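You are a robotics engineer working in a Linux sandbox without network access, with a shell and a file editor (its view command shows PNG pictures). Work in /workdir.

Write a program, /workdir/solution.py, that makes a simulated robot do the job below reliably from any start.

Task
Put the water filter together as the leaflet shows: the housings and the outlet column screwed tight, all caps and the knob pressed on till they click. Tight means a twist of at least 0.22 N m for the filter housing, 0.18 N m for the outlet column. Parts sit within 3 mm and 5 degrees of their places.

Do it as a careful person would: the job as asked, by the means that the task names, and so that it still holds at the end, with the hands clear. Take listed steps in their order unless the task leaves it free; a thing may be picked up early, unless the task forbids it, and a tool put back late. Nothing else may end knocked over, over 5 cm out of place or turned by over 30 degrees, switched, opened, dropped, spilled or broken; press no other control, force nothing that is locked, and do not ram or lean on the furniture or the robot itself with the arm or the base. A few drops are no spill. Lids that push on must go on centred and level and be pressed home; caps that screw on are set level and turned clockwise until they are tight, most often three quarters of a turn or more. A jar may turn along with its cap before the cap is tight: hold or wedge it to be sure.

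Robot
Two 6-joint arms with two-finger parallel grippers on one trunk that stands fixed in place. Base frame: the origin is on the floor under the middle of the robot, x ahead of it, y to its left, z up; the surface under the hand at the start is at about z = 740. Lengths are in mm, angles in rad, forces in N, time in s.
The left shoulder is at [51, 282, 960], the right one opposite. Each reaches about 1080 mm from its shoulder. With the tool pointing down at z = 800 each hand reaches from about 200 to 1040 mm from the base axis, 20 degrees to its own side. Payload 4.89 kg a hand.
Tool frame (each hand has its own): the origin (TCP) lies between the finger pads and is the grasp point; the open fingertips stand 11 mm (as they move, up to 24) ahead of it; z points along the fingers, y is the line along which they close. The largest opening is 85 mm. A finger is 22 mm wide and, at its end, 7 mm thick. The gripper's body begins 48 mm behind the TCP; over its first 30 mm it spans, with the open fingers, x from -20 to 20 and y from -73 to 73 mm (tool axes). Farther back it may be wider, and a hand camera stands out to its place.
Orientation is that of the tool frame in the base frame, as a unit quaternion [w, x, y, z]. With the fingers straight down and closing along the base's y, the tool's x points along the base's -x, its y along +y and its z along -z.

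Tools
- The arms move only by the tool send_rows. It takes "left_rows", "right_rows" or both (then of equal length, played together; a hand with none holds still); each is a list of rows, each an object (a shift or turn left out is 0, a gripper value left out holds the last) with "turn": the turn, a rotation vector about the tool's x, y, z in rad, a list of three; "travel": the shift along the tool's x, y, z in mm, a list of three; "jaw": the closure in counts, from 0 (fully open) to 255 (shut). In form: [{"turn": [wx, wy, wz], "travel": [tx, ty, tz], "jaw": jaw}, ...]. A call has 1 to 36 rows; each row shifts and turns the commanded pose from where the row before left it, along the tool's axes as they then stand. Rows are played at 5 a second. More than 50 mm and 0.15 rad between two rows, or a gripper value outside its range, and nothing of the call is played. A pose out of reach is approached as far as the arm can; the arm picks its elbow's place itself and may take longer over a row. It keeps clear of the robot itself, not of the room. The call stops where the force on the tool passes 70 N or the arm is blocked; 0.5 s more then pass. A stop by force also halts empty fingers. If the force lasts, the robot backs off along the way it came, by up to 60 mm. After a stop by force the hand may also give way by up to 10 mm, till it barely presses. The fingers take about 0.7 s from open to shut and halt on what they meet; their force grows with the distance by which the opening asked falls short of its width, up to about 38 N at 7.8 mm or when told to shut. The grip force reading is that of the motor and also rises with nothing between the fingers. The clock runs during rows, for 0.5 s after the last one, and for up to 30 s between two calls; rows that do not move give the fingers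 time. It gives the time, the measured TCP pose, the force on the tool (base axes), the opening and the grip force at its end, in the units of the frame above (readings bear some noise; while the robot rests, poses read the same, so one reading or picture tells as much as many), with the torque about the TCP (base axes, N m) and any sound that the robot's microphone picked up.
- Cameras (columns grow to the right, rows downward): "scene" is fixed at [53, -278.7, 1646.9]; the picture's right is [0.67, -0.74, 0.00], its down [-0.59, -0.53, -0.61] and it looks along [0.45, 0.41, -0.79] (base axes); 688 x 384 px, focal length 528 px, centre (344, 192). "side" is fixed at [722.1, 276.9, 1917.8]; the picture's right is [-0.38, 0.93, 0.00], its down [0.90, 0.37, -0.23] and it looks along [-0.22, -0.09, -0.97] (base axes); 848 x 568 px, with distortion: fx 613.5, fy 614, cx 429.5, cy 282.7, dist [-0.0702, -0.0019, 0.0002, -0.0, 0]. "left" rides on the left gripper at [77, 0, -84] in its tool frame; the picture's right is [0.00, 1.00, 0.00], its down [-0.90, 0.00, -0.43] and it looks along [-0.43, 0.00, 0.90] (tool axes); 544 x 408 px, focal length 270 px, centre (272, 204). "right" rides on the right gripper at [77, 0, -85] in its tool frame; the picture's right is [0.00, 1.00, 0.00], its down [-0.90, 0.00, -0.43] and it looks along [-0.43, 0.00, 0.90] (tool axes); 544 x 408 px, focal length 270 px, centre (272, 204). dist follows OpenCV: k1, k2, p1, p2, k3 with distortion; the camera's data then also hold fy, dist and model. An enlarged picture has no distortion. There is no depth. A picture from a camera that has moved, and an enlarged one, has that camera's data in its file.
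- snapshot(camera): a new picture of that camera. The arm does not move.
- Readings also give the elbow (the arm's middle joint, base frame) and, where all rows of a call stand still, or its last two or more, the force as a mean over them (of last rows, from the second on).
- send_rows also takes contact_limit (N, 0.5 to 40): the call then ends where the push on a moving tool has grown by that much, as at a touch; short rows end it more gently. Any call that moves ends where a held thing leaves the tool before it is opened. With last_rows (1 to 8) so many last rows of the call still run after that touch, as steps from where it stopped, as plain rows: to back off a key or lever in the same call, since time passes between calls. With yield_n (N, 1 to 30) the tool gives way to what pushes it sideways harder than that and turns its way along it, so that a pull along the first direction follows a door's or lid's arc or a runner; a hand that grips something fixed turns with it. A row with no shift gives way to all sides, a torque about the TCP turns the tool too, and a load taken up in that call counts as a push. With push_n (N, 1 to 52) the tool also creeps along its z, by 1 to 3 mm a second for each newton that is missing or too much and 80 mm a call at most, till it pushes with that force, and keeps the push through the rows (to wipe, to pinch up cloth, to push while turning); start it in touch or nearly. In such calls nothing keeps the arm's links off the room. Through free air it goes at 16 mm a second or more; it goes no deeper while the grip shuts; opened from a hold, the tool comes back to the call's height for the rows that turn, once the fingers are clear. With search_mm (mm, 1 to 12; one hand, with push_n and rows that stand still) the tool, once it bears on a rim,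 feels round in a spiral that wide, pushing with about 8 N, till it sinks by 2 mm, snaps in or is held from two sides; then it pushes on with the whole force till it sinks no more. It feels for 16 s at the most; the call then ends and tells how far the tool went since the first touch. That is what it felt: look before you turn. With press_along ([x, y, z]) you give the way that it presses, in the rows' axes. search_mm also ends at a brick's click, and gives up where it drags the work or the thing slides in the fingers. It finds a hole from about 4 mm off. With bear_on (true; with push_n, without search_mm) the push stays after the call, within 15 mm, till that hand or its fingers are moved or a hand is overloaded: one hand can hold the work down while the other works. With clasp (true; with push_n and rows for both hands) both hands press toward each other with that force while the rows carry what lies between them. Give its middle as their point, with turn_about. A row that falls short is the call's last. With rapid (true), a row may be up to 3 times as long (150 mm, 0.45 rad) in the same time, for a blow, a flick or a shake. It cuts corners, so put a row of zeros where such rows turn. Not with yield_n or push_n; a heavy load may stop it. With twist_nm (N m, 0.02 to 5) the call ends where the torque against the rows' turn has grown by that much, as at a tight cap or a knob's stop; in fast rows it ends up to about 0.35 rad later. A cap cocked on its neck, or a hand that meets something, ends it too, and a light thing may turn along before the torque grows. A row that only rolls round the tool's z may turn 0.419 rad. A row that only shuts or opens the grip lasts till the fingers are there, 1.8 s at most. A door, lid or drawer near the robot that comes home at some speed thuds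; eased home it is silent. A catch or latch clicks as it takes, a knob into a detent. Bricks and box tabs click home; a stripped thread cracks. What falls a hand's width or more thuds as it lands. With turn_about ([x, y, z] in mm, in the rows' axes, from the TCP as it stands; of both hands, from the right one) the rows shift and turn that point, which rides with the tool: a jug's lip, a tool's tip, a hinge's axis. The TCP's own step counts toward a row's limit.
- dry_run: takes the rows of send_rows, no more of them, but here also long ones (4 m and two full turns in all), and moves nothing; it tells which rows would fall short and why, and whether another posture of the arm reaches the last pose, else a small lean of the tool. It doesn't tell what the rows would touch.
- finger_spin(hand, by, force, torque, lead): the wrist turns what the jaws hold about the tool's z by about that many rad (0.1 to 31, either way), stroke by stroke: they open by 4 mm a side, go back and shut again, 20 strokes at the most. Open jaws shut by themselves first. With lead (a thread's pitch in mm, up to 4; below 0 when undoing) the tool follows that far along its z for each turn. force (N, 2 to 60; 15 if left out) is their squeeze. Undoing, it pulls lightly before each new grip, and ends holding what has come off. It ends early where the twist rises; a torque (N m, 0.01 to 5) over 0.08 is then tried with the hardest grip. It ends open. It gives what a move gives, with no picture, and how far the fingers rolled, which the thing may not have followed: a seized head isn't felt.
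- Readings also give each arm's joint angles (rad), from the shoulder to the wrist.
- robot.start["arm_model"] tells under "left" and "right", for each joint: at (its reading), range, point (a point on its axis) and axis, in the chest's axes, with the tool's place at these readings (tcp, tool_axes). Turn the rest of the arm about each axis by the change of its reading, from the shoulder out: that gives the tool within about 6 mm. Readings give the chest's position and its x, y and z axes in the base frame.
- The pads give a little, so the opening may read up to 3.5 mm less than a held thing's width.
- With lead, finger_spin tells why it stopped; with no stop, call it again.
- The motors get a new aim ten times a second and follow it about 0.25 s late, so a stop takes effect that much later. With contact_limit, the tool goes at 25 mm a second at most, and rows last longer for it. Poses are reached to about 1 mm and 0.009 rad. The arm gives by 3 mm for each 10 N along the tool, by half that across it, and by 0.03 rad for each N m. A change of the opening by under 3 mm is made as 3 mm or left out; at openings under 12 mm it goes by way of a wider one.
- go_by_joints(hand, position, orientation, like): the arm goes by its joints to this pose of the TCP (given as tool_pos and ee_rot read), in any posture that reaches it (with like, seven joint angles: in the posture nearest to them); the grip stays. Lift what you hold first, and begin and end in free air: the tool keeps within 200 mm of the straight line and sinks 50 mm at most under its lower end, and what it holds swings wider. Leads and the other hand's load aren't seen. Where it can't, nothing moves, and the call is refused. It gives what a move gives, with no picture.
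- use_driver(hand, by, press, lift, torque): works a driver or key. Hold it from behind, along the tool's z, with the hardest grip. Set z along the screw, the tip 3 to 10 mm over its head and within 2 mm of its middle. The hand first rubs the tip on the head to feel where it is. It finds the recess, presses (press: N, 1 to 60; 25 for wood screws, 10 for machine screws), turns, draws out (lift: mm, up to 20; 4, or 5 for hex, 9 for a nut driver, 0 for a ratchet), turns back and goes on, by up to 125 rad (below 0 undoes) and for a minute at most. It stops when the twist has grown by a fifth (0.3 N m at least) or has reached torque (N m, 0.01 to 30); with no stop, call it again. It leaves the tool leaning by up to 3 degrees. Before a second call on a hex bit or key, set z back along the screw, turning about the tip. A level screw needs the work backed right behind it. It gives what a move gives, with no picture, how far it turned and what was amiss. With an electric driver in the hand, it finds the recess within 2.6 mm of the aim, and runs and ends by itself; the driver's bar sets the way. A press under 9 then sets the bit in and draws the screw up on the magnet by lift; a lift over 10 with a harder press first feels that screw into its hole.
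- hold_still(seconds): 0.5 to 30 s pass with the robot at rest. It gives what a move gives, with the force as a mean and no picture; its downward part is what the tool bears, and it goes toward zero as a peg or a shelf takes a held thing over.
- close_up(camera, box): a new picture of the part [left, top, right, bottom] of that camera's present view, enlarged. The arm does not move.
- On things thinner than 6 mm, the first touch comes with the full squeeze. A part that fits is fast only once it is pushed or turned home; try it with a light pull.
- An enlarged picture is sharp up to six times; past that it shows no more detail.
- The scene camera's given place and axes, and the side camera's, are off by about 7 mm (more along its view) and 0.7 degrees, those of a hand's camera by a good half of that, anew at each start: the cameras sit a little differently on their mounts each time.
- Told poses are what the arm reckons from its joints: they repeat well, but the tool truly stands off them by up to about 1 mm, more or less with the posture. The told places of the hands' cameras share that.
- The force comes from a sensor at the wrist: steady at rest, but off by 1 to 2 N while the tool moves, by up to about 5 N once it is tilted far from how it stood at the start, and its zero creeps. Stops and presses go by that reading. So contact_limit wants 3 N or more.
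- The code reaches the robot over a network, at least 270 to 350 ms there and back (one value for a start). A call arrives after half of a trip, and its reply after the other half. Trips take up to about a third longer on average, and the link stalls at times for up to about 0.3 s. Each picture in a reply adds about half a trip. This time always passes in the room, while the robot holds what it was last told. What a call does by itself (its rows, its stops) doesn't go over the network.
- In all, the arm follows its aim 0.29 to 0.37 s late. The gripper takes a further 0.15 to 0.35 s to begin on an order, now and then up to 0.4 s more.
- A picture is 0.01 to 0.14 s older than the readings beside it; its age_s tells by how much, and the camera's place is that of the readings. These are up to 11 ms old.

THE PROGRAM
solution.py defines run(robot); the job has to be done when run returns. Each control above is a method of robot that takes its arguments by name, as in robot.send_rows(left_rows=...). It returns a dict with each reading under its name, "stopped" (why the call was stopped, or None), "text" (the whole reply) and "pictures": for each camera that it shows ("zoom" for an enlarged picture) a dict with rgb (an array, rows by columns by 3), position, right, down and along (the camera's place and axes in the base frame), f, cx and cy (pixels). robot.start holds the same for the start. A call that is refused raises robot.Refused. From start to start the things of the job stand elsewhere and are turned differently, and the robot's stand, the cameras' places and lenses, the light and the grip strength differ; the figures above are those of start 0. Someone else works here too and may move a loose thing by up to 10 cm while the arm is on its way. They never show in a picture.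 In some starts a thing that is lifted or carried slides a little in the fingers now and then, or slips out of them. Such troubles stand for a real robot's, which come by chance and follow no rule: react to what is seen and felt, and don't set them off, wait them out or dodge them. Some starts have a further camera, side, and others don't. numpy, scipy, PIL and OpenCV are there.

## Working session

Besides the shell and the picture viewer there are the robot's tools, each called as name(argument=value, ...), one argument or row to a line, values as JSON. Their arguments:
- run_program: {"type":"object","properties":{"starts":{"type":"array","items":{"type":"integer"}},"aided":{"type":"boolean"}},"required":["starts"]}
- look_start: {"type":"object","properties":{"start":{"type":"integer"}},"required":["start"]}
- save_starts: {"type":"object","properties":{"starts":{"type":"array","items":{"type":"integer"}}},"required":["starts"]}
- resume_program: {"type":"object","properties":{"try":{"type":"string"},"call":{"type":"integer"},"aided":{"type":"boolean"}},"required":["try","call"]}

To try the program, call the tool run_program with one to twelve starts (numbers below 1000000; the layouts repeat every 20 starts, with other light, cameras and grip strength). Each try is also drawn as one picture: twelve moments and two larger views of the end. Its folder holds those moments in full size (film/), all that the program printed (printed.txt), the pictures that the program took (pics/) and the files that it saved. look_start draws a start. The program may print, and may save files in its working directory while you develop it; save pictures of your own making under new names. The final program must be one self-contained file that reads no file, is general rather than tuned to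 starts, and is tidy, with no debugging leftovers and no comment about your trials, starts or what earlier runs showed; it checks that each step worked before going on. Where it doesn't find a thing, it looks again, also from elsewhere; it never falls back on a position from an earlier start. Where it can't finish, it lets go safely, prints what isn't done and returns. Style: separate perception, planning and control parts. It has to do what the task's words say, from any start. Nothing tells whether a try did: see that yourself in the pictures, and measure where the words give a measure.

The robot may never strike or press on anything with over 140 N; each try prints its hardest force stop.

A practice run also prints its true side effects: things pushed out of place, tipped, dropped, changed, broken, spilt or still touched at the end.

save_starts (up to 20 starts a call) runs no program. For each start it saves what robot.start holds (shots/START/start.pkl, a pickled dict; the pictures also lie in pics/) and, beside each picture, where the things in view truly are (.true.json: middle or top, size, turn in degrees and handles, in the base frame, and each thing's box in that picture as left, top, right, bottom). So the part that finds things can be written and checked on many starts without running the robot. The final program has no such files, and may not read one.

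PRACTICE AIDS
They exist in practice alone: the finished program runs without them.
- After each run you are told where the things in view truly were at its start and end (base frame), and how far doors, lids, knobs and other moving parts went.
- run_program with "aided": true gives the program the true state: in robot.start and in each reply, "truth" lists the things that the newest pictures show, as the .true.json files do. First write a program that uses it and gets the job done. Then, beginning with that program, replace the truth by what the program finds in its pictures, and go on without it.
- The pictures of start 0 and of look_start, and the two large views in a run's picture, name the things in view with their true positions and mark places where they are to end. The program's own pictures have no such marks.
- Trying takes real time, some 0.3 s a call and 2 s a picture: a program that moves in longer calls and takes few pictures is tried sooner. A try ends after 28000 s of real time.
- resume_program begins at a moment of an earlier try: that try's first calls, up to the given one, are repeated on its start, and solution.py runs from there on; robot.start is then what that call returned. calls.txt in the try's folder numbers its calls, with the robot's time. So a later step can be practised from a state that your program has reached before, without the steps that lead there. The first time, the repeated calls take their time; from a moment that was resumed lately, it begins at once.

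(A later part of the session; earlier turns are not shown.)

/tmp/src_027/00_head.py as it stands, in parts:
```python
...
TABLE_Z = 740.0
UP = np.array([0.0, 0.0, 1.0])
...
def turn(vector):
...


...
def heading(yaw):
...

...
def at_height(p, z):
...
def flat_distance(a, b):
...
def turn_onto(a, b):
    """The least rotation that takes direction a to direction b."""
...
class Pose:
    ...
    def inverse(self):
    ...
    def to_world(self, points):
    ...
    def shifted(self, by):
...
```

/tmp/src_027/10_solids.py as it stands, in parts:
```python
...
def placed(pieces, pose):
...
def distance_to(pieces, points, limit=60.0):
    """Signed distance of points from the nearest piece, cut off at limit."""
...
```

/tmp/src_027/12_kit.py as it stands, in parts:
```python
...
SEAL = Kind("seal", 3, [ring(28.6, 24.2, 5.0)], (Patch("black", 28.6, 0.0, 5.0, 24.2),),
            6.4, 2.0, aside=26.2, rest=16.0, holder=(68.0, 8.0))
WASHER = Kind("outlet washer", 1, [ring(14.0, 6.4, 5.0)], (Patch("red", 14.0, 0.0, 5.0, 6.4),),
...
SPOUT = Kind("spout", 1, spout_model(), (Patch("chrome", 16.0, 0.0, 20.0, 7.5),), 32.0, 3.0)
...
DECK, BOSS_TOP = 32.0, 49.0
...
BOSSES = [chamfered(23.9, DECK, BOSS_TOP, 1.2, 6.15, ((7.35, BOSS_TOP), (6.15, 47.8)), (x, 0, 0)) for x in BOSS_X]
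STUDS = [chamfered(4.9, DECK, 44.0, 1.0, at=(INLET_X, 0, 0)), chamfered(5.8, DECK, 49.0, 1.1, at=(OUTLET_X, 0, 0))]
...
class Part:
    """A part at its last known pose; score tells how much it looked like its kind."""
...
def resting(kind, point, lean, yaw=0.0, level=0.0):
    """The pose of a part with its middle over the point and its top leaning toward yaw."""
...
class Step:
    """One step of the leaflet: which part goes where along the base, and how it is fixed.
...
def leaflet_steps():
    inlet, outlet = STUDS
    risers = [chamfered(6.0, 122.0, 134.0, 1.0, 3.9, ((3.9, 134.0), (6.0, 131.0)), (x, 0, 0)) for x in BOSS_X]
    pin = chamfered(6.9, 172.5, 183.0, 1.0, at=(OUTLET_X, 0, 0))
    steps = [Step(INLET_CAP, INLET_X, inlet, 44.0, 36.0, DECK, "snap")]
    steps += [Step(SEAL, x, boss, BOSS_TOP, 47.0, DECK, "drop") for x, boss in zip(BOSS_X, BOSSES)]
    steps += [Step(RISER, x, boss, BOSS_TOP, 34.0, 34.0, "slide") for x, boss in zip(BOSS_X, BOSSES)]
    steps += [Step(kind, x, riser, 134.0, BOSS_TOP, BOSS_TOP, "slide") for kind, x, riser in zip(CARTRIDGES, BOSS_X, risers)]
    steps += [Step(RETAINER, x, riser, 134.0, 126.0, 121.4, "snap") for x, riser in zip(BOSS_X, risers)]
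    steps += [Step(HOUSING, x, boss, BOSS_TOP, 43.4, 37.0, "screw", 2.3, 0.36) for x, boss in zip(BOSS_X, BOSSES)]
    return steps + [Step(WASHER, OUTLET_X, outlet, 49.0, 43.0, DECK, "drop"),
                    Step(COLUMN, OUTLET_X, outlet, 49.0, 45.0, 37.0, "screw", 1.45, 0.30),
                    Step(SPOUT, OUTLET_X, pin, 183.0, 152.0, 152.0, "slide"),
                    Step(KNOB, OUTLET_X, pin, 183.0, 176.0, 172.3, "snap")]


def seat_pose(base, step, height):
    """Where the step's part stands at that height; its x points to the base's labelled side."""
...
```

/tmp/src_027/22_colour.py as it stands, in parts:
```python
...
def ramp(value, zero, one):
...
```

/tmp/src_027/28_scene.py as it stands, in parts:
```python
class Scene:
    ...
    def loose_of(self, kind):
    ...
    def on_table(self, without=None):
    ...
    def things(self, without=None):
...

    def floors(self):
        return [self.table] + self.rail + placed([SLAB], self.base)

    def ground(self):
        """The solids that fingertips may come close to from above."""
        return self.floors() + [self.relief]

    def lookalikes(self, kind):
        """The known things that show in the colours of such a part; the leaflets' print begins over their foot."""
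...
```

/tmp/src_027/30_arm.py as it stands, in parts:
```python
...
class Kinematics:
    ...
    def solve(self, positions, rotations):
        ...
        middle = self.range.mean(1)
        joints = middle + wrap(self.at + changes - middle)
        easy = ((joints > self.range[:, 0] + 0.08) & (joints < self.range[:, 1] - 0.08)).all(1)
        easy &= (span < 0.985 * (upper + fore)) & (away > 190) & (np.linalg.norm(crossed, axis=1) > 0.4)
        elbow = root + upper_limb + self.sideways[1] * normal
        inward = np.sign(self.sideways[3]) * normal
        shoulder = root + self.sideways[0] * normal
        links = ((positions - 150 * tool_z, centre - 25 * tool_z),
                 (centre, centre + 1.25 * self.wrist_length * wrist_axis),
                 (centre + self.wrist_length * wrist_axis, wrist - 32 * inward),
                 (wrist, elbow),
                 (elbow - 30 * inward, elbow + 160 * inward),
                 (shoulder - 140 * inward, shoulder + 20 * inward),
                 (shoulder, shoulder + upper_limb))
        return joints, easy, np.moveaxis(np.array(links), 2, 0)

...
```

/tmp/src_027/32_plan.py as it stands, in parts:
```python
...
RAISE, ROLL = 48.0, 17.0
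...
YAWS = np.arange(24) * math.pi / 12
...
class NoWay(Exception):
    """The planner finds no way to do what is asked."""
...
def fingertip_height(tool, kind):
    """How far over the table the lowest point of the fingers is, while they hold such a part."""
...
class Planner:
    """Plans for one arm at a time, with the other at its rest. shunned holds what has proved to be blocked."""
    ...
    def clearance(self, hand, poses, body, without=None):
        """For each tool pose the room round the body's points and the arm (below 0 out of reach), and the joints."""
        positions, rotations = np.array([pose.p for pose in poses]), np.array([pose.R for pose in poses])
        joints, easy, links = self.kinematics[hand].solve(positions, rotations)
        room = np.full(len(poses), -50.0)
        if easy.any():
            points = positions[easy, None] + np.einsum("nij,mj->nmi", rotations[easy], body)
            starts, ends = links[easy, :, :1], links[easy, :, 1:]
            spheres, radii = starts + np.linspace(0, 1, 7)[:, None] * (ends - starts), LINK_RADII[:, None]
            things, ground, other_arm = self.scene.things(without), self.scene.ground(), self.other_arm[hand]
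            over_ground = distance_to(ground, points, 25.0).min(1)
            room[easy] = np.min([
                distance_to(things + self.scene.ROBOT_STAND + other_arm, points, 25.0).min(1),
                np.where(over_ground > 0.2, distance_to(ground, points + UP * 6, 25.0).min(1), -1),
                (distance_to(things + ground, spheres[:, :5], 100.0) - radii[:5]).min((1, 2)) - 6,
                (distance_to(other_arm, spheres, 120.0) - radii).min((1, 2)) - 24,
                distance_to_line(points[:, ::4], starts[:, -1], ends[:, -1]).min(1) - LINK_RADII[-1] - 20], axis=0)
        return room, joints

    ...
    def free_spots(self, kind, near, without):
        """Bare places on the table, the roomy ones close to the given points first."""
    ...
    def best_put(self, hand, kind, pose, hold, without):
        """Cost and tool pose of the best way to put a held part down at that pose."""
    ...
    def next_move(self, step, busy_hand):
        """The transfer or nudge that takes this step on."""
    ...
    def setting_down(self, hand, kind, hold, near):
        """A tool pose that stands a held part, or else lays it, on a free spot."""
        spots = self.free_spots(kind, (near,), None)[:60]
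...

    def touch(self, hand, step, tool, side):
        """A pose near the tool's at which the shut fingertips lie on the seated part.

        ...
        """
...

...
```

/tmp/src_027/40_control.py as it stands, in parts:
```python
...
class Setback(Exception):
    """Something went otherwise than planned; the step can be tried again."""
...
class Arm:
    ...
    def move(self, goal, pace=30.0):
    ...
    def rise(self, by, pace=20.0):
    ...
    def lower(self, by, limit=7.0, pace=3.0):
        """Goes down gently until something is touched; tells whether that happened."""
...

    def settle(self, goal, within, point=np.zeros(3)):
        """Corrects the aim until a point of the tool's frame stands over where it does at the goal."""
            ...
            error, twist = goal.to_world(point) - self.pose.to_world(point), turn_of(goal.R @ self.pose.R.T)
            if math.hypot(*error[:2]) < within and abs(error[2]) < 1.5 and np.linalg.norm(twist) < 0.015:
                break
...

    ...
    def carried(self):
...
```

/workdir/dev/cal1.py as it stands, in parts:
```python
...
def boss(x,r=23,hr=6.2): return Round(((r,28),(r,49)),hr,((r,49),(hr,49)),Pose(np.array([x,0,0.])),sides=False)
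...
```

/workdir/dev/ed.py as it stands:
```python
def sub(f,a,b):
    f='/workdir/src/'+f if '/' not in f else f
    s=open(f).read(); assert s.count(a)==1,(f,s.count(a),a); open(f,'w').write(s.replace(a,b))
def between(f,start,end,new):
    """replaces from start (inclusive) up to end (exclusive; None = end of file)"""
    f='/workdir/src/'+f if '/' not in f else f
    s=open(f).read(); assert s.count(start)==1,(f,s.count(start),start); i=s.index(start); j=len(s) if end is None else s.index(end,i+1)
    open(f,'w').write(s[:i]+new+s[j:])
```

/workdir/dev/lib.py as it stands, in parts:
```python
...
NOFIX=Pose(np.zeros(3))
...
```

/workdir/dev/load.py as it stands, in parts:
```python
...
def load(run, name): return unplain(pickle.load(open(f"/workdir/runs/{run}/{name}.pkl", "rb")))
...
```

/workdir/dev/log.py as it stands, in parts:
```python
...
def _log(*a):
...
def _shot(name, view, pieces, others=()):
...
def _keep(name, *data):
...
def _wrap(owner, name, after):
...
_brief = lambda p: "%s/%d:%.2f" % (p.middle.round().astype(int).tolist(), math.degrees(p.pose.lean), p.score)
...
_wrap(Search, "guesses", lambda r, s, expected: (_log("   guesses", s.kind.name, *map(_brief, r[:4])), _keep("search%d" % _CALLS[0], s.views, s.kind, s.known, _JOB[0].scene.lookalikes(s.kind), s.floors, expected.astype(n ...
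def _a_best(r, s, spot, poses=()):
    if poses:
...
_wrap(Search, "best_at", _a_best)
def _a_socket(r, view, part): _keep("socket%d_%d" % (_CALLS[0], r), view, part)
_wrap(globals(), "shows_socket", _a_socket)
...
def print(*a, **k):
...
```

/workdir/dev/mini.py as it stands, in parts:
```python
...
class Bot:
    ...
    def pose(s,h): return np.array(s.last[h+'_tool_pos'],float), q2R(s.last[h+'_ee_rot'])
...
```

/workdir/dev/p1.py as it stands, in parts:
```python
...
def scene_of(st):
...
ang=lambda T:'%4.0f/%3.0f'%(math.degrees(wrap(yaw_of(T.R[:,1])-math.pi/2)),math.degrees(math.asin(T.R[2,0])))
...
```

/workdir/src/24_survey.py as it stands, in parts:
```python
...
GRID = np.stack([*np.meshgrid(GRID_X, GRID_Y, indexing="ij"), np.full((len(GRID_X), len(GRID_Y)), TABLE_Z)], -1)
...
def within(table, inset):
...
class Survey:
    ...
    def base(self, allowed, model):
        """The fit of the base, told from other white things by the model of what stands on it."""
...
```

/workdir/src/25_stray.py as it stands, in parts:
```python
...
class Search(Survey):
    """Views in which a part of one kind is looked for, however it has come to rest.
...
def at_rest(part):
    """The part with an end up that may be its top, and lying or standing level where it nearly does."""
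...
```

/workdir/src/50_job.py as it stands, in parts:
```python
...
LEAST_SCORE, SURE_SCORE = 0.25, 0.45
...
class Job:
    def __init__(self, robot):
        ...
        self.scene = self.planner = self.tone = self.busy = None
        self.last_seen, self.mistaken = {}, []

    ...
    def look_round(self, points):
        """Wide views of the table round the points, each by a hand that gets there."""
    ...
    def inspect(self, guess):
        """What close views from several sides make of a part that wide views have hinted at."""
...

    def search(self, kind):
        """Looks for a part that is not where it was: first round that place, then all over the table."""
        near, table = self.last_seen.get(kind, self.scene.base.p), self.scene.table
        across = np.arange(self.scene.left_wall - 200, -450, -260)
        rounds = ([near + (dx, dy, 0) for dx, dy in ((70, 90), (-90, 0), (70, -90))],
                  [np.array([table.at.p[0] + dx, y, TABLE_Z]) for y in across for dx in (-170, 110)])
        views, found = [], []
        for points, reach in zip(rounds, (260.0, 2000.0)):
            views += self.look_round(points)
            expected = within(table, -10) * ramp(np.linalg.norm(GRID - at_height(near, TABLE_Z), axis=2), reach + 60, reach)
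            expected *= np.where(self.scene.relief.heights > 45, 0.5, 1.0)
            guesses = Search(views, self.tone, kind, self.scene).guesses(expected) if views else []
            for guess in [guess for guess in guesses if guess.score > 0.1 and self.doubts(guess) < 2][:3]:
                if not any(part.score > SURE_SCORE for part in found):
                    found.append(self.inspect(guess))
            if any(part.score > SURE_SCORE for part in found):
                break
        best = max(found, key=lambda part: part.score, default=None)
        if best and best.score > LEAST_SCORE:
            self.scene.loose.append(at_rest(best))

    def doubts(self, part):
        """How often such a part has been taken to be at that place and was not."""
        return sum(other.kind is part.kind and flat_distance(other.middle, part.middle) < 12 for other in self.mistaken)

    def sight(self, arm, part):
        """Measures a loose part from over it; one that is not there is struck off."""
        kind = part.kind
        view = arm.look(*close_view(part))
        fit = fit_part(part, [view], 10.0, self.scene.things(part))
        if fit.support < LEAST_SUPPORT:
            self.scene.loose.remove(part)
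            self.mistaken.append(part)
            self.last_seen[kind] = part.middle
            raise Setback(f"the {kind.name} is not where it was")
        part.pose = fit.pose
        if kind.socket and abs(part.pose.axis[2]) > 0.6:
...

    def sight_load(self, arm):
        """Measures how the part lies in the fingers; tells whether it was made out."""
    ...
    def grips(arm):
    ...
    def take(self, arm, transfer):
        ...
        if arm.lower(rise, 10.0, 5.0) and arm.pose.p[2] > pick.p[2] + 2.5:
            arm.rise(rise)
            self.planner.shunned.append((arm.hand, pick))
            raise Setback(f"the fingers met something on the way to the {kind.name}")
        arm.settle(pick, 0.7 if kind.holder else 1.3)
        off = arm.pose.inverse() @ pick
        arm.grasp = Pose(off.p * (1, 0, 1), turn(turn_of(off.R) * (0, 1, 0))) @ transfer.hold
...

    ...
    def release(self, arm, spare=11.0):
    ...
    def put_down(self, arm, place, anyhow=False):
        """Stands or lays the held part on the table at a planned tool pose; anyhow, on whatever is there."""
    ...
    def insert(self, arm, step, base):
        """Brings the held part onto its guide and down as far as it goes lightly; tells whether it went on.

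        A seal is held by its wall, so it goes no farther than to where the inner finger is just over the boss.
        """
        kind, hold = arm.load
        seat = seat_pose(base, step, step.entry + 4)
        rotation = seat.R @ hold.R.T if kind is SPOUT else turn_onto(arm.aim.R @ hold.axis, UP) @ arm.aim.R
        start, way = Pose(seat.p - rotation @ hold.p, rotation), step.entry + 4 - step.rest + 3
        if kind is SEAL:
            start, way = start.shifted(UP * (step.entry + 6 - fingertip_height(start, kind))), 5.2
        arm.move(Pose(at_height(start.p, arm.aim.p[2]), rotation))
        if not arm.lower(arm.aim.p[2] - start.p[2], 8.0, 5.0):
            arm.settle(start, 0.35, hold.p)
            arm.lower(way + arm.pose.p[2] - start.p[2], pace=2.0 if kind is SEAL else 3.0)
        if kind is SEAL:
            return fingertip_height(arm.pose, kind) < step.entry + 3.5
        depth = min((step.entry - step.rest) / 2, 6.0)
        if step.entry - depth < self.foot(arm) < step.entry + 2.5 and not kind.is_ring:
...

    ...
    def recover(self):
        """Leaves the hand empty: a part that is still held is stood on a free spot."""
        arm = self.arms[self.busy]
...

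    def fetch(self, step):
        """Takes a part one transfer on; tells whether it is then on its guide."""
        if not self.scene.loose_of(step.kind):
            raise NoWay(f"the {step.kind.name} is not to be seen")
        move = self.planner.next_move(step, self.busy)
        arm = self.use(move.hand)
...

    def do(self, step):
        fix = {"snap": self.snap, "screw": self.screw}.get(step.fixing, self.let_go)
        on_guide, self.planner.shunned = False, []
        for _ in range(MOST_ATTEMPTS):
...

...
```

```bash
cd /workdir && cp -r src /tmp/src_ctx9_start && cat > /tmp/e1.py <<'EOF'
exec(open('/workdir/dev/ed.py').read())
# A: rings by touch
sub('12_kit.py','6.4, 2.0, aside=26.2','6.4, 1.1, aside=26.2')
sub('12_kit.py','Step(SEAL, x, boss, BOSS_TOP, 47.0, DECK, "drop")','Step(SEAL, x, boss, BOSS_TOP, 47.5, DECK, "drop")')
sub('40_control.py','''    def settle(self, goal, within, point=np.zeros(3)):''','''    def settle(self, goal, within, point=np.zeros(3), within_height=1.5):''')
sub('40_control.py','''abs(error[2]) < 1.5 and''','''abs(error[2]) < within_height and''')
between('50_job.py','''        arm.settle(pick, 0.7 if kind.holder else 1.3)''','''        off = arm.pose.inverse() @ pick''','''        if kind.is_ring and arm.lower(arm.pose.p[2] - pick.p[2] + 4.5, 5.0, 2.0):
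            pick = Pose(at_height(pick.p, max(arm.pose.p[2] + SEAL.tips, pick.p[2] - 1.5)), pick.R)
        arm.settle(pick, 0.7 if kind.holder else 1.3, within_height=0.4 if kind.is_ring else 1.5)
''')
sub('50_job.py','''            arm.rise(rise)
            raise Setback(f"the fingers missed the {kind.name}")''','''            self.strike_off(part)
            arm.rise(rise)
            raise Setback(f"the fingers missed the {kind.name}")''')
sub('50_job.py','''            self.scene.loose.remove(part)
            self.mistaken.append(part)
            self.last_seen[kind] = part.middle
            raise Setback(f"the {kind.name} is not where it was")''','''            self.strike_off(part)
            raise Setback(f"the {kind.name} is not where it was")''')
between('50_job.py','''    def search(self, kind):''','''    def sight(self, arm, part):''','''    def search(self, kind):
        """Looks for a part that is not where it was: first round that place, then all over the table.

        Each search takes its views from somewhat other places than the one before.
        """
        near, table = self.last_seen.get(kind, self.scene.base.p), self.scene.table
        across = np.arange(self.scene.left_wall - 200, -450, -260)
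        rounds = ([near + (dx, dy, 0) for dx, dy in ((70, 90), (-90, 0), (70, -90))],
                  [np.array([table.at.p[0] + dx, y, TABLE_Z]) for y in across for dx in (-170, 110)])
        views, found, shift = [], [], 60.0 * heading(2.4 * self.searches) * (self.searches > 0)
        self.searches += 1
        for points, reach in zip(rounds, (260.0, 2000.0)):
            views += self.look_round(np.array(points) + shift)
            expected = within(table, -10) * ramp(np.linalg.norm(GRID - at_height(near, TABLE_Z), axis=2), reach + 60, reach)
            expected *= np.where(self.scene.relief.heights > 45, 0.5, 1.0)
            guesses = Search(views, self.tone, kind, self.scene).guesses(expected) if views else []
            for guess in sorted((guess for guess in guesses if guess.score > 0.1), key=self.credit, reverse=True)[:3]:
                found.append(self.inspect(guess))
                if self.credit(found[-1]) > SURE_SCORE:
                    self.scene.loose.append(at_rest(found[-1]))
                    return
        found = [part for part in found if part.score > LEAST_SCORE]
        if found:
            self.scene.loose.append(at_rest(max(found, key=self.credit)))

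    def credit(self, part):
        """A part's score, less for each time that such a part was taken to be at that place and was not."""
        doubts = sum(other.kind is part.kind and flat_distance(other.middle, part.middle) < 12 for other in self.mistaken)
        return part.score * 0.75 ** doubts

    def strike_off(self, part):
        self.scene.loose.remove(part)
        self.mistaken.append(part)
        self.last_seen[part.kind] = part.middle

''')
sub('50_job.py','''self.last_seen, self.mistaken = {}, []''','''self.last_seen, self.mistaken, self.searches = {}, [], 0''')
between('50_job.py','''        if not self.scene.loose_of(step.kind):
            raise NoWay''','''        move = self.planner.next_move''','''        if not self.scene.loose_of(step.kind):
            raise (Setback if self.searches < 3 else NoWay)(f"the {step.kind.name} is not to be seen")
''')
sub('50_job.py','''on_guide, self.planner.shunned = False, []''','''on_guide, self.planner.shunned, self.searches = False, [], 0''')
between('50_job.py','''        """Brings the held part onto its guide and down as far as it goes lightly''','''        depth = min((step.entry - step.rest) / 2, 6.0)''','''        """Brings the held part onto its guide and down as far as it goes lightly; tells whether it went on.

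        A seal is held by its wall, so it goes only as far as to where the inner finger touches the boss.
        """
        kind, hold = arm.load
        seat = seat_pose(base, step, step.entry + 4)
        rotation = seat.R @ hold.R.T if kind is SPOUT else turn_onto(arm.aim.R @ hold.axis, UP) @ arm.aim.R
        start = Pose(seat.p - rotation @ hold.p, rotation)
        if kind is SEAL:
            start = start.shifted(UP * max(step.entry + 5 - fingertip_height(start, kind), 0.0))
        arm.move(Pose(at_height(start.p, arm.aim.p[2]), rotation))
        if not arm.lower(arm.aim.p[2] - start.p[2], 8.0, 5.0):
            arm.settle(start, 0.35, hold.p)
            arm.lower(arm.pose.p[2] - start.p[2] + step.entry + 4 - step.rest + 3.5)
        if kind is SEAL:
            return fingertip_height(arm.pose, kind) < step.entry + 3.0
''')
# B
sub('30_arm.py','1.25 * self.wrist_length','1.45 * self.wrist_length')
sub('32_plan.py','(distance_to(things + ground, spheres[:, :5], 100.0) - radii[:5]).min((1, 2)) - 6,','(distance_to(things + ground + stand[:1], spheres[:, :5], 100.0) - radii[:5]).min((1, 2)) - 6,')
sub('32_plan.py','distance_to(things + self.scene.ROBOT_STAND + other_arm, points, 25.0)','distance_to(things + stand + other_arm, points, 25.0)')
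sub('32_plan.py','''            things, ground, other_arm = self.scene.things(without), self.scene.ground(), self.other_arm[hand]
''','''            things, ground = self.scene.things(without), self.scene.ground()
            stand, other_arm = self.scene.ROBOT_STAND, self.other_arm[hand]
''')
# C
between('32_plan.py','''        """A tool pose that stands a held part, or else lays it, on a free spot."""''','''    def touch(self, hand, step''','''        """A tool pose that stands a held part, or else lays it or stands it on its top, on a free spot."""
        spots = self.free_spots(kind, (near,), None)
        spots = spots[:40] + spots[40::8]
        for lean, yaw in [(0.0, 0.0)] + [(math.pi / 2, yaw) for yaw in YAWS[:12:3]] + [(math.pi, 0.0)]:
            options = [self.best_put(hand, kind, resting(kind, spot, lean, yaw), hold, None) for spot in spots]
            costs = [cost + 0.04 * rank for rank, (cost, _) in enumerate(options)]
            if np.isfinite(costs).any():
                return options[np.argmin(costs)][1]
        raise NoWay(f"no free spot for the {kind.name}")

''')
between('50_job.py','''        """Leaves the hand empty: a part''','''    def fetch(self, step):''','''        """Leaves the hand empty: a part that is still held is put on a free spot or, failing that, on what is under it."""
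        arm = self.arms[self.busy]
        for anyhow in (False, False, True):
            if arm.load and self.grips(arm):
                with contextlib.suppress(Setback, NoWay):
                    self.sight_load(arm)
                    self.put_down(arm, self.planner.setting_down(arm.hand, *arm.load, arm.pose.p), anyhow)
        with contextlib.suppress(Setback):
            if arm.load and self.grips(arm):
                arm.lower(arm.carried.level + 5, 5.0, 5.0)
                self.last_seen[arm.load[0]] = arm.carried.middle
            if arm.load:
                self.release(arm)
                arm.rise(RAISE)

''')
between('/workdir/dev/log.py','def _a_best(r, s, spot, poses=()):','def _a_socket','''def _a_best(r, s, guess):
    n = [_shot("insp_" + s.kind.name, v, r.pieces, s.known) for v in s.views][0]; _keep("insp%d" % _CALLS[0], s.views, s.kind, s.known, _JOB[0].scene.lookalikes(s.kind), s.floors, guess.pose.to_world(s.mark), [guess.pose])
    _log("   inspect", n, len(s.views), _brief(r), "rest", _brief(at_rest(r)))
_wrap(Search, "made_out", _a_best)
''')
EOF
python3 /tmp/e1.py && cat dev/p1.py dev/p2.py && cat src/26_measure.py
```

```text
import sys
exec(open('/workdir/dev/load.py').read())
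args=sys.argv[1:]
def scene_of(st):
    runs=sorted(r for r in glob.glob('/workdir/runs/*_start*/state00.pkl') if int(r.split('start')[1].split('/')[0])%20==st)
    if not runs: return None,None
    sc,P,d=state_of(runs[-1].split('/')[-2],0); return sc,P.kinematics
ang=lambda T:'%4.0f/%3.0f'%(math.degrees(wrap(yaw_of(T.R[:,1])-math.pi/2)),math.degrees(math.asin(T.R[2,0])))
def simulate(sc,K,verbose):
    P=Planner(sc,K); hand='left'; at=dict(P.rest); line=''
    for step in leaflet_steps():
        for k in range(6):
            t0=time.time()
            try:
                T=P.next_move(step,hand); (T.hand!=hand and (P.route(hand,at[hand],P.rest[hand],hand_skin(60)),at.update({hand:P.rest[hand]}))); hand=T.hand; t1=time.time()
                P.route(hand,at[hand],T.pick.shifted(UP*approach_rise(T.part)),hand_skin(round(T.opening)),T.part)
                sc.loose.remove(T.part)
                body=loaded_skin(T.part.kind,T.hold)
                goal=T.place.shifted(UP*(RAISE if T.staged else hover_rise(step,T.hold,P.stack_top(step))))
                legs=P.route(hand,T.pick.shifted(UP*RAISE),goal,body); at[hand]=goal.shifted(UP*30)
                if not T.staged: tt=P.touch(hand,step,T.place,1.0)
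            except NoWay as e:
                print('   FAIL',step.kind.name,e,[p.middle.round() for p in sc.loose if p.kind is step.kind]); break
            if verbose or T.cost>4 or time.time()-t0>8 or (T.staged and step.kind is not HOUSING): print('  ',T.part.kind.name,hand,'STAGE' if T.staged else '',T.pick.p.round(),ang(T.pick),T.opening,'->',T.place.p.round(),ang(T.place),'cost %.1f'%T.cost,'z %.0f'%max(p.p[2] for p in legs[1]),'t %.1f %.1f'%(t1-t0,time.time()-t1), '')
            line+=hand[0].upper() if T.staged else hand[0]
            if not T.staged: break
            sc.loose.append(Part(T.part.kind,T.place@T.hold))
        sc.fitted.append(Part(step.kind,seat_pose(NOFIX,step,step.seat)))
    print('  ',line)
if __name__=='__main__':
  for st in map(int,args):
    t=time.time(); sc,K=scene_of(st); print('start',st)
    if sc: simulate(sc,K,len(args)==1); print('   t=%.0f'%(time.time()-t))
import sys
exec(open('/workdir/dev/p1.py').read().split("if __name__")[0])
def case(seed):
    rng=np.random.default_rng(seed); st=int(rng.integers(20)); i=int(rng.integers(20)); sc,K=scene_of(st); steps=leaflet_steps()
    for s in steps[:i]:
        c=sc.loose_of(s.kind)
        if c: sc.loose.remove(c[0])
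        sc.fitted.append(Part(s.kind,seat_pose(NOFIX,s,s.seat)))
    step=steps[i]; kind=step.kind
    if not sc.loose_of(kind): return None
    part=sc.loose_of(kind)[0]; sc.loose=[p for p in sc.loose if p.kind is not kind]; fallen=rng.random()<0.6
    for _ in range(200):
        if fallen:
            goal=seat_pose(sc.base,step,0).p; at=part.middle+rng.random()**2*(goal-part.middle)+np.r_[rng.normal(0,40,2),0]
            lean=0.0 if kind.is_ring or kind is SPOUT else rng.choice([0,math.pi/2,math.pi/2]+[math.pi]*bool(kind.socket))
        else:
            at=part.middle+heading(rng.uniform(0,7))*rng.uniform(30,100); lean=part.pose.lean if part.pose.lean>1 else 0.0
        new=Part(kind,resting(kind,at,lean,rng.uniform(0,2*math.pi))); pts=skin(new.pieces)
        loc=sc.table.at.to_local(pts)
        if distance_to(sc.things()+sc.ground()[1:],pts+UP*3).min()>(3 if fallen else 12) and (np.abs(loc[:,:2])<sc.table.half[:2]).all(): break
    else: return None
    sc.loose.append(new); return st,i,sc,K,step,fallen,new
def run_case(seed,verbose=False):
    c=case(seed)
    if not c: return
    st,i,sc,K,step,fallen,new=c; P=Planner(sc,K); hand='left'; at=dict(P.rest); line=''; t0=time.time()
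    try:
        for k in range(7):
            T=P.next_move(step,hand)
            if isinstance(T,Nudge): T.part.pose=T.part.pose.shifted(T.shift*0.55); line+='N'; continue
            if verbose: print('  ',T.part.kind.name,T.hand,T.pick.p.round(),ang(T.pick),'->',T.place.p.round(),ang(T.place),'%.1f'%T.cost)
            if T.hand!=hand: P.route(hand,at[hand],P.rest[hand],hand_skin(60)); at[hand]=P.rest[hand]
            hand=T.hand; P.route(hand,at[hand],T.pick.shifted(UP*approach_rise(T.part)),hand_skin(round(T.opening)))
            sc.loose.remove(T.part)
            goal=T.place.shifted(UP*(RAISE if T.staged else hover_rise(step,T.hold,P.stack_top(step))))
            P.route(hand,T.pick.shifted(UP*RAISE),goal,loaded_skin(T.part.kind,T.hold)); at[hand]=goal.shifted(UP*20)
            line+=hand[0].upper() if T.staged else hand[0]
            if not T.staged: break
            sc.loose.append(Part(T.part.kind,T.place@T.hold))
        else: line+=' FAIL loop'
    except NoWay as e: line+=' FAIL %s'%e
    print(seed,'st',st,'step',i,step.kind.name,'fallen' if fallen else 'moved',new.middle.round(),'%.1f'%new.pose.lean,line,'t%.0f'%(time.time()-t0),flush=True)
if __name__=='__main__':
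    if len(sys.argv)==2: run_case(int(sys.argv[1]),True)
    elif len(sys.argv)>3:
        for seed in map(int,sys.argv[1:]): run_case(seed)
    else:
        for seed in range(int(sys.argv[1]),int(sys.argv[2])): run_case(seed)


# --------------------------------------------------------------------------------------
# Perception: close measurements
# --------------------------------------------------------------------------------------

def calibrate(stations, base):
    """A hand camera's true pose on its mount, relative to the told one, from views of the bosses.

    stations are lists of views taken with the TCP at one place; base is roughly known.
    """
    sightings = []
    for station, views in enumerate(stations):
        for view, boss in itertools.product(views, BOSSES):
            if view.contains(view.project(base.to_world(boss.at.p + UP * BOSS_TOP)), 20):
                fit = fit_solid([view], [boss], [base], (10, 10, 5, 0, 0, 0), 12, size_sigma=0)
                points, tangents = view.outline(placed([boss], fit.pose))
                if fit.support > 0.45:
                    sightings.append((view, station, fit.pose.to_local(points), view.match_edges(points, tangents, 1.5)))

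    def unpack(x):
        return Pose(x[:3], turn(x[3:6])), Pose(base.p + [x[6], x[7], 0], turn(UP * x[8]) @ base.R), x[9:].reshape(-1, 3)

    def residuals(x):
        correction, pose, offsets = unpack(x)
        terms = [x[:3] / 5, x[3:6] / 0.008, x[6:9] / (20, 20, 0.1), x[9:] / 0.25]
        for view, station, points, (edges, normals, weight) in sightings:
            error = dot(view.project(pose.to_world(points) + offsets[station], view.told @ correction) - edges, normals)
            terms.append(error / np.sqrt(1 + np.abs(error)) * np.sqrt(weight * 30 / len(error)) / 0.4)
        return np.concatenate(terms)

    return unpack(least_squares(residuals, np.zeros(9 + 3 * len(stations))).x)[:2]


def likelier(expected, other, lead):
    """The expected fit, unless the other has more support by that lead."""
    return other if other.support > expected.support + lead else expected


def fit_held(view, tool, kind, hold):
    """Where a held part lies in the tool's frame; it is taken to have stayed unless it has clearly slid."""
    model = placed(kind.model, hold)
    if kind.squash:
        model = [replace(piece, squash=1 - kind.squash / kind.width) for piece in model]
    droop = 0.08 if kind.aside else 0.006
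    twist = 0.1 if kind is SPOUT else 0.04 if kind.aside else 0.0
    size_sigma = 0.03 if kind.squash else 0.005
    stayed = fit_solid([view], model, [tool], (0.4, 0.4, 0.5, droop, 0.015, twist), 3.0, (), tool.R, size_sigma)
    guesses = [tool @ Pose(np.zeros(3), turn((0.0, tilt, 0.0))) for tilt in (0.0, -0.1, 0.1, -0.22, 0.22, -0.36, 0.36)]
    slid = fit_solid([view], model, guesses, (2.5, 0.6, 5.0, droop, 0.1, twist), 10.0, (), tool.R, size_sigma)
    fit = likelier(stayed, slid, 0.0 if np.linalg.norm(stayed.pose.p - tool.p) > 2.0 else 0.06)
    return replace(fit, pose=tool.inverse() @ fit.pose @ hold)


def fit_seated(view, kind, seat, others):
    """Where a part lies that has been let go on its guide; a ring may hang cocked."""
    twist, lean = 0.15 * (kind is SPOUT), 0.1 if kind.is_ring else 0.01
    home = fit_solid([view], kind.model, [seat], (0.5, 0.5, 0.7, 0.01, 0.01, twist), 2.0, others)
    guesses = [seat.shifted(UP * rise) for rise in (4.0, 8.0, 12.0, 16.0)]
    if kind.is_ring:
        guesses += [Pose(seat.p + UP * rise, turn(tilt * heading(yaw)))
                    for rise, tilt in ((8.0, 0.3), (13.0, 0.15)) for yaw in np.arange(8) * math.pi / 4]
    return likelier(home, fit_solid([view], kind.model, guesses, (1, 1, 4, lean, lean, twist), 2.0, others), 0.06)


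def shows_socket(view, part):
    """Whether a cap that is taken for upright has its hole on top."""
    radius, top = part.kind.socket, part.kind.height
    rim = Round(((radius, top - 0.1), (radius, top)), rims=((radius, top),), sides=False)
    return fit_solid([view], [rim], [part.pose], (0.5, 0.5, 0.3, 0, 0, 0), 1.0, size_sigma=0.02).support > 0.3


def fit_guide(view, base, stack, guide, others):
    """The base's pose as the stack at one place shows it, and as the guide on top alone does."""
    whole = fit_solid([view], stack, [base], (6, 6, 0.4, 0, 0, 0), 12.0, others)
    if any(guide is piece for piece in BASE_MODEL):
        return whole, whole.pose
    wider = placed([piece for piece in stack if piece.radius > guide.radius + 1], whole.pose)
    alone = fit_solid([view], [guide], [whole.pose], (1, 1, 0.3, 0, 0, 0), 1.2, others + wider)
    return whole, alone.pose if alone.support > LEAST_SUPPORT else whole.pose
```

```bash
cd /workdir && grep -n -A28 "STEP 3 " runs/027_start6/log.txt | cut -c1-220 | head -60; grep -n -A40 "STEP 3 " runs/027_start4/log.txt | cut -c1-200 | grep -v send_rows | head -40
```

```text
50:c123 t233 ==== STEP 3 seal real 358 cpu 32 rss 445
51-c123 t233 seal 72.0 left  [405. 393. 782.] 15/0 20.4 -> [522. 198. 798.] -15/-0 cost 1.6 real 359
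52-c125 t237    sight v016 [411.76 367.06 755.85] d [ 0.38 -0.71  0.11] dyaw -0.0 sup 0.89 scale 1.005
53-c129 t245    take True 6.5 25.6
54-c130 t248    DROPPED seal at [521.5 197.3 844.6] row 7
55-c130 t248 PRINT Trying again: the seal was dropped on purpose.
56-c132 t250    TRUE housing seal (514.0, 184.0, 787.0) 26 yaw -123.0
57-c136 t255    guesses seal [513, 183, 786]/23:0.70 [464, -24, 748]/59:0.25 [526, 11, 748]/120:0.25 [279, 101, 797]/104:0.16
58-c142 t276    inspect v017 3 [513, 183, 787]/154:0.73 rest [513, 183, 787]/25:0.73
59-c142 t276 ==== FAILED no grasp reaches the seal
60-c142 t276 ==== STEP 4 riser pipe real 426 cpu 52 rss 445
61-c142 t276 riser pipe -100.0 left  [541.   5. 846.] -15/0 32.0 -> [515. 345. 872.] 0/-0 cost 0.0 real 427
62-c144 t294    sight v020 [540.65   3.41 747.86] d [-0.19 -1.14  0.1 ] dyaw 0.0 sup 0.60 scale 1.004
63-c148 t302    take True 12.0 25.7
64-c150 t306    held  v021 d [-0.13 -0.72 -0.02] turn [ 0.12 -0.4  -0.  ] sup 0.60 scale 1.007
65-c151 t306    guide v022 d [-0.5   0.43  0.04] alone [0. 0. 0.] sup 0.68 scale 1.002
66-c155 t316       send_rows {'contact_limit': 7.0} {'stopped': 'touch'} [515.7, 345.2, 873.8] F [-0.1, -0.1, 0.9] open 12.0
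67-c155 t316    insert True foot 34.1 rest 34.0
68-c159 t321    TRUE riser pipe (515.0, 346.0, 824.0) 0 yaw -46.0
69-c159 t321    seated v023 d [-0.25  0.01 -0.14] turn [-0.02  0.43 -0.  ] sup 0.75 scale 1.001
70-c159 t321 ==== STEP 5 riser pipe real 486 cpu 54 rss 445
71-c159 t321 riser pipe -14.0 left  [501. -19. 846.] -15/0 32.0 -> [515. 259. 872.] 0/-0 cost 0.0 real 486
72-c161 t325    sight v024 [501.32 -18.85 748.15] d [-0.17 -0.01  0.08] dyaw 0.0 sup 0.62 scale 1.004
73-c165 t333    DROPPED riser pipe at [501.6 -19.1 895.4] row 2
74-c165 t333 PRINT Trying again: the riser pipe was dropped on purpose.
75-c171 t340    guesses riser pipe [500, -19, 798]/1:0.30 [411, -230, 833]/18:0.14 [420, -282, 844]/152:0.09 [421, -252, 886]/118:0.08
76-c177 t361    inspect v025 3 [501, -19, 798]/0:0.45 rest [501, -19, 798]/0:0.45
77-c184 t382    inspect v028 3 [396, -196, 847]/57:0.03 rest [396, -196, 847]/57:0.03
78-c202 t415    guesses riser pipe [500, -19, 798]/1:0.41 [544, -619, 737]/61:0.25 [681, -351, 801]/103:0.12 [460, -275, 823]/100:0.08
119:c147 t279 ==== STEP 3 seal real 424 cpu 46 rss 427
120-c147 t279 seal 72.0 left  [326. 339. 782.] -90/-0 20.4 -> [500. 149. 798.] -15/0 cost 3.3 real 425
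122-c149 t284    sight v022 [298.91 338.99 755.63] d [-0.41 -0.01  0.22] dyaw -0.0 sup 0.98 scale 1.009
127-c153 t292    take True 6.4 32.2
129-c155 t295    held  v023 d [ 0.56  0.18 -0.63] turn [ 1.02 -1.21  2.13] sup 0.92 scale 1.006
130-c156 t295    guide v024 d [-0.02  0.03  0.01] alone [0. 0. 0.] sup 0.71 scale 1.000
141-c167 t310    TRUE housing seal (496.0, 130.0, 787.0) 27 yaw -11.0
142-c167 t310    seated v025 d [ 1.61  0.67 12.94] turn [  8.96  12.86 178.62] sup 0.38 scale 0.998
146-c170 t318    press -5.3 14.0 
150-c176 t326    guesses seal [495, 129, 786]/152:0.69 [517, -11, 773]/76:0.19 [444, -20, 750]/55:0.12 [493, 211, 740]/97:0.11
154-c182 t347    inspect v026 3 [495, 130, 787]/152:0.79 rest [495, 130, 787]/27:0.79
155-c182 t347 seal 72.0 right  [487. 120. 820.] 149/3 15.4 -> [474. 143. 798.] 45/-0 cost 6.1 real 549
158-c185 t359    sight v029 [495.14 128.85 785.21] d [0.49 0.09 0.13] dyaw -0.7 sup 0.88 scale 1.006
```

```bash
cd /workdir && cat > /tmp/e2.py <<'EOF'
exec(open('/workdir/dev/ed.py').read())
between('50_job.py','''        if kind.is_ring and arm.lower(arm.pose.p[2] - pick.p[2] + 4.5''','''        off = arm.pose.inverse() @ pick''','''        deeper = (0.4 + 4 * part.pose.lean) * (kind is SEAL)
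        if kind.is_ring and arm.lower(arm.pose.p[2] - pick.p[2] + 4.5, 5.0, 2.0):
            pick, deeper = Pose(at_height(pick.p, max(arm.pose.p[2] + SEAL.tips, pick.p[2] - 1.5)), pick.R), 0.0
        arm.settle(pick.shifted(-UP * deeper), 0.7 if kind.holder else 1.3, within_height=0.4 if kind.is_ring else 1.5)
''')
EOF
python3 /tmp/e2.py; cat dev/lib.py; cat > dev/p6.py <<'EOF'
# cocked seals on a boss: can the planner get them?
import sys
exec(open('/workdir/dev/p1.py').read().split("if __name__")[0])
steps=leaflet_steps()
for seed in range(int(sys.argv[1]),int(sys.argv[2])):
    rng=np.random.default_rng(seed); st=int(rng.integers(20)); i=int(rng.integers(1,4)); sc,K=scene_of(st)
    for s in steps[:i]:
        c=sc.loose_of(s.kind)
        if c: sc.loose.remove(c[0])
        sc.fitted.append(Part(s.kind,seat_pose(NOFIX,s,s.seat)))
    step=steps[i]; sc.loose=[p for p in sc.loose if p.kind is not SEAL]
    seat=seat_pose(sc.base,step,step.seat); yaw=rng.uniform(0,7); lean=rng.choice([0.45,0.45,0.3,0.0])
    mid=seat.p+heading(yaw)*(8 if lean else 5); mid[2]=740+(47 if lean==0.45 else 43 if lean else 51.5)
    R=turn(UP*yaw)@turn((0,lean,0)); new=Part(SEAL,Pose(mid-R[:,2]*2.5,R)); sc.loose.append(new)
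    P=Planner(sc,K); t0=time.time()
    try:
        T=P.next_move(step,'left'); print(seed,st,i,lean,T.hand,'STAGE' if T.staged else '',T.pick.p.round(),ang(T.pick),'roll %.2f'%T.pick.R[2,1],'cost %.1f'%T.cost,'t%.0f'%(time.time()-t0))
    except NoWay as e: print(seed,st,i,lean,'FAIL',e,'t%.0f'%(time.time()-t0))
EOF
timeout 550 python3 dev/p6.py 0 24
```

```text
import glob,pickle,sys,os,time
for _f in sorted(glob.glob('/workdir/src/[0-8]*.py')): exec(compile(open(_f).read(),_f,'exec'))
sys.path[:0]=['/workdir/dev','/workdir']
from montage import montage
np.set_printoptions(precision=2,suppress=True,linewidth=160)
NOFIX=Pose(np.zeros(3))
def draw(view,pieces,others=(),scale=1,color=(255,0,255),img=None,step=5):
    im=cv2.resize(view.rgb,None,fx=scale,fy=scale,interpolation=cv2.INTER_CUBIC) if img is None else img
    p,t=view.outline(pieces,others,step)
    for u in view.project(p):
        cv2.circle(im,tuple(np.round(((u+.5)*scale-.5)*16).astype(int).tolist()),10,color,-1,cv2.LINE_AA,4)
    return im
0 17 2 0.45 FAIL no grasp reaches the seal t5
1 9 2 0.45 FAIL no grasp reaches the seal t3
2 16 1 0.45 FAIL no grasp reaches the seal t3
3 16 1 0.45 FAIL no grasp reaches the seal t3
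4 14 3 0.0 left STAGE [442.  58. 817.]  -30/ 11 roll 0.00 cost 4.0 t10
5 13 3 0.45 FAIL no grasp reaches the seal t11
6 8 2 0.0 left STAGE [554. 183. 817.]  -15/ 11 roll 0.00 cost 4.0 t9
7 18 2 0.3 FAIL no grasp reaches the seal t15
8 14 1 0.45 FAIL no grasp reaches the seal t9
9 8 3 0.45 FAIL no grasp reaches the seal t5
10 15 3 0.0 left STAGE [527. 124. 817.]  -15/ 11 roll 0.00 cost 4.0 t8
11 2 1 0.3 FAIL no grasp reaches the seal t39
12 12 1 0.45 FAIL no grasp reaches the seal t3
13 17 3 0.45 FAIL no grasp reaches the seal t16
14 3 3 0.45 FAIL no grasp reaches the seal t5
15 18 3 0.45 FAIL no grasp reaches the seal t20
16 10 2 0.0 left STAGE [520. 290. 817.]    0/ 11 roll 0.00 cost 4.0 t8
17 14 3 0.45 FAIL no grasp reaches the seal t6
18 17 2 0.0 left STAGE [469. 204. 817.]  -15/ 11 roll 0.00 cost 4.5 t10
19 11 2 0.45 FAIL no grasp reaches the seal t5
20 17 1 0.0 left STAGE [452. 294. 817.]    0/ 11 roll 0.00 cost 4.5 t9
21 6 3 0.45 FAIL no grasp reaches the seal t16
22 15 2 0.0 left STAGE [526. 210. 817.]  -15/ 11 roll 0.00 cost 4.0 t8
23 0 3 0.45 FAIL no grasp reaches the seal t19
```

```bash
cd /workdir && grep -n "on_table(" src/*.py dev/*.py | grep -v is_on_table; cat src/10_solids.py | sed -n 1,122p
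```

```text
src/28_scene.py:55:    def on_table(self, without=None):
src/28_scene.py:60:        return self.walls + self.on_table(without)


# ======================================================================================
# Geometry: solids, the kit and the hand
# ======================================================================================

def circle(radius, height, count):
    angles = np.linspace(0, 2 * math.pi, count, endpoint=False)
    return np.stack([radius * np.cos(angles), radius * np.sin(angles), np.full(count, height)], 1)


@dataclass
class Round:
    """A turned piece about its own z. Outline points are (radius, height), from the foot up.

    rims are the circles that show as edges; squash narrows a soft piece along its y; a clear piece
    hides nothing of its own part.
    """
    outline: tuple
    bore: float = 0.0
    rims: tuple = ()
    at: Pose = field(default_factory=lambda: Pose(np.zeros(3)))
    sides: bool = True
    squash: float = 1.0
    clear: bool = False

    @property
    def radius(self):
        return max(r for r, _ in self.outline)

    @property
    def span(self):
        return self.outline[0][1], self.outline[-1][1]

    @property
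    def sphere(self):
        low, high = self.span
        return UP * (low + high) / 2, math.hypot(self.radius, (high - low) / 2)

    @property
    def corners(self):
        return np.concatenate([circle(r, h, 24) for r, h in self.outline])

    def distance(self, q):
        radii, heights = zip(*self.outline)
        r = np.hypot(q[..., 0], q[..., 1] / self.squash)
        across = r - np.interp(q[..., 2], heights, radii)
        if self.bore:
            across = np.maximum(across, self.bore - r)
        along = np.maximum(heights[0] - q[..., 2], q[..., 2] - heights[-1])
        outside = np.hypot(np.maximum(across, 0), np.maximum(along, 0))
        return outside + np.minimum(np.maximum(across, along), 0)

    def edges(self, eye, step):
        """Points and tangents of the rims and of the side outlines as seen from eye."""
        points, tangents = [np.zeros((0, 3))], [np.zeros((0, 3))]
        for r, h in self.rims:
            points.append(circle(r, h, max(10, int(2 * math.pi * r / step))))
            tangents.append(np.cross(UP, points[-1]) / r)
        away = math.hypot(eye[0], eye[1])
        for (r0, h0), (r1, h1) in zip(self.outline, self.outline[1:]):
            if not self.sides or r0 != r1 or away < 1.3 * r0 or h1 - h0 < 3:
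                continue
            sight = math.hypot(away, eye[2] - (h0 + h1) / 2)
            heights = np.linspace(h0 + 0.5, h1 - 0.5, max(2, int((h1 - h0) * away / sight / step)))
            for side in (-1, 1):
                foot = r0 * heading(yaw_of(eye) + side * math.acos(r0 / away))
                points.append(foot + heights[:, None] * UP)
                tangents.append(np.tile(UP, (len(heights), 1)))
        scale = np.array([1.0, self.squash, 1.0])
        return np.concatenate(points) * scale, np.concatenate(tangents) * scale


@dataclass
class Block:
    """A box about its own origin."""
    half: np.ndarray
    at: Pose

    @property
    def sphere(self):
        return np.zeros(3), float(np.linalg.norm(self.half))

    @property
    def corners(self):
        return self.half * list(itertools.product((-1, 1), repeat=3))

    def distance(self, q):
        out = np.abs(q) - self.half
        return np.linalg.norm(np.maximum(out, 0), axis=-1) + np.minimum(out.max(-1), 0)


def block(xs, ys, zs):
    bounds = np.array([sorted(xs), sorted(ys), sorted(zs)], float)
    return Block((bounds[:, 1] - bounds[:, 0]) / 2, Pose(bounds.mean(1)))


def rod(start, end, radius, sides=True):
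    along = np.array(end, float) - start
    outline = ((radius, 0.0), (radius, float(np.linalg.norm(along))))
    return Round(outline, at=Pose(np.array(start, float), turn_onto(UP, unit(along))), sides=sides)


def placed(pieces, pose):
    return [replace(piece, at=pose @ piece.at) for piece in pieces]


def distance_to(pieces, points, limit=60.0):
    """Signed distance of points from the nearest piece, cut off at limit."""
    flat = points.reshape(-1, 3)
    nearest = np.full(len(flat), float(limit))
    low, high = flat.min(0, initial=np.inf), flat.max(0, initial=-np.inf)
    for piece in pieces:
        centre, radius = piece.sphere
        centre = piece.at.to_world(centre)
        if (np.maximum(low - centre, centre - high) > radius + limit).any():
            continue
        offset = flat - centre
        near = np.einsum("ij,ij->i", offset, offset) < (radius + limit) ** 2
        if near.any():
            nearest[near] = np.minimum(nearest[near], piece.distance(piece.at.to_local(flat[near])))
    return nearest.reshape(points.shape[:-1])
```

```bash
cd /workdir && cat > /tmp/e3.py <<'EOF'
exec(open('/workdir/dev/ed.py').read())
between('28_scene.py','    def on_table(self, without=None):','    def floors(self):','''    def obstacles(self, without=None):
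        """The solids that the hand keeps clear of on all sides."""
        parts = [part for part in self.loose if part is not without]
        parts += [replace(part, pose=self.base @ part.pose) for part in self.fitted]
        return self.walls + self.leaflets + placed(STUDS, self.base) + [piece for part in parts for piece in part.pieces]

    def things(self, without=None):
        return self.obstacles(without) + placed(BOSSES, self.base)

''')
sub('28_scene.py','return self.floors() + [self.relief]','return self.floors() + [self.relief] + placed(BOSSES, self.base)')
sub('32_plan.py','things, ground = self.scene.things(without), self.scene.ground()','things, ground = self.scene.obstacles(without), self.scene.ground()')
EOF
python3 /tmp/e3.py; (timeout 550 python3 dev/p6.py 0 12 > /tmp/a.txt &  timeout 550 python3 dev/p6.py 12 24 > /tmp/b.txt; wait); cat /tmp/a.txt /tmp/b.txt
```

```text
0 17 2 0.45 left  [464. 177. 819.] -165/  1 roll 0.43 cost 3.4 t0
1 9 2 0.45 left  [591. 280. 819.]  104/  3 roll 0.43 cost 3.4 t0
2 16 1 0.45 left  [643. 296. 819.] -150/ -0 roll 0.43 cost 3.3 t0
3 16 1 0.45 left  [639. 295. 819.]  179/  2 roll 0.43 cost 3.5 t1
4 14 3 0.0 left  [445.  56. 814.]  -30/  0 roll 0.00 cost 0.5 t0
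5 13 3 0.45 left  [472. 177. 819.]   44/  4 roll 0.43 cost 3.2 t1
6 8 2 0.0 left  [556. 182. 814.]  -15/  0 roll 0.00 cost 0.5 t0
7 18 2 0.3 FAIL no grasp reaches the seal t16
8 14 1 0.45 left  [430. 207. 819.]  119/  3 roll 0.43 cost 3.6 t1
9 8 3 0.45 left  [555.  63. 819.] -149/ -2 roll 0.43 cost 3.1 t1
10 15 3 0.0 left  [530. 124. 814.]  -15/  0 roll 0.00 cost 0.5 t0
11 2 1 0.3 FAIL no grasp reaches the seal t41
12 12 1 0.45 left  [601. 380. 819.]  104/  2 roll 0.43 cost 2.8 t0
13 17 3 0.45 left  [463.  97. 819.]   75/ -1 roll 0.43 cost 2.8 t1
14 3 3 0.45 left  [616.  86. 819.] -119/ -2 roll 0.43 cost 2.9 t1
15 18 3 0.45 left  [595.  24. 819.]   60/ -1 roll 0.43 cost 2.7 t1
16 10 2 0.0 left  [523. 290. 814.]    0/  0 roll 0.00 cost 0.5 t0
17 14 3 0.45 right  [432.  32. 819.]  149/  2 roll 0.43 cost 3.3 t1
18 17 2 0.0 left  [472. 203. 814.]  -15/  0 roll 0.00 cost 0.5 t0
19 11 2 0.45 left  [445. 181. 819.]  105/ -2 roll 0.43 cost 2.9 t0
20 17 1 0.0 left  [441. 291. 814.]   30/  0 roll 0.00 cost 0.6 t0
21 6 3 0.45 left  [519. 177. 819.]  -30/  1 roll 0.43 cost 2.4 t1
22 15 2 0.0 left  [529. 209. 814.]  -15/  0 roll 0.00 cost 0.5 t0
23 0 3 0.45 left  [600. 134. 819.]  -15/  1 roll 0.43 cost 2.4 t1
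```

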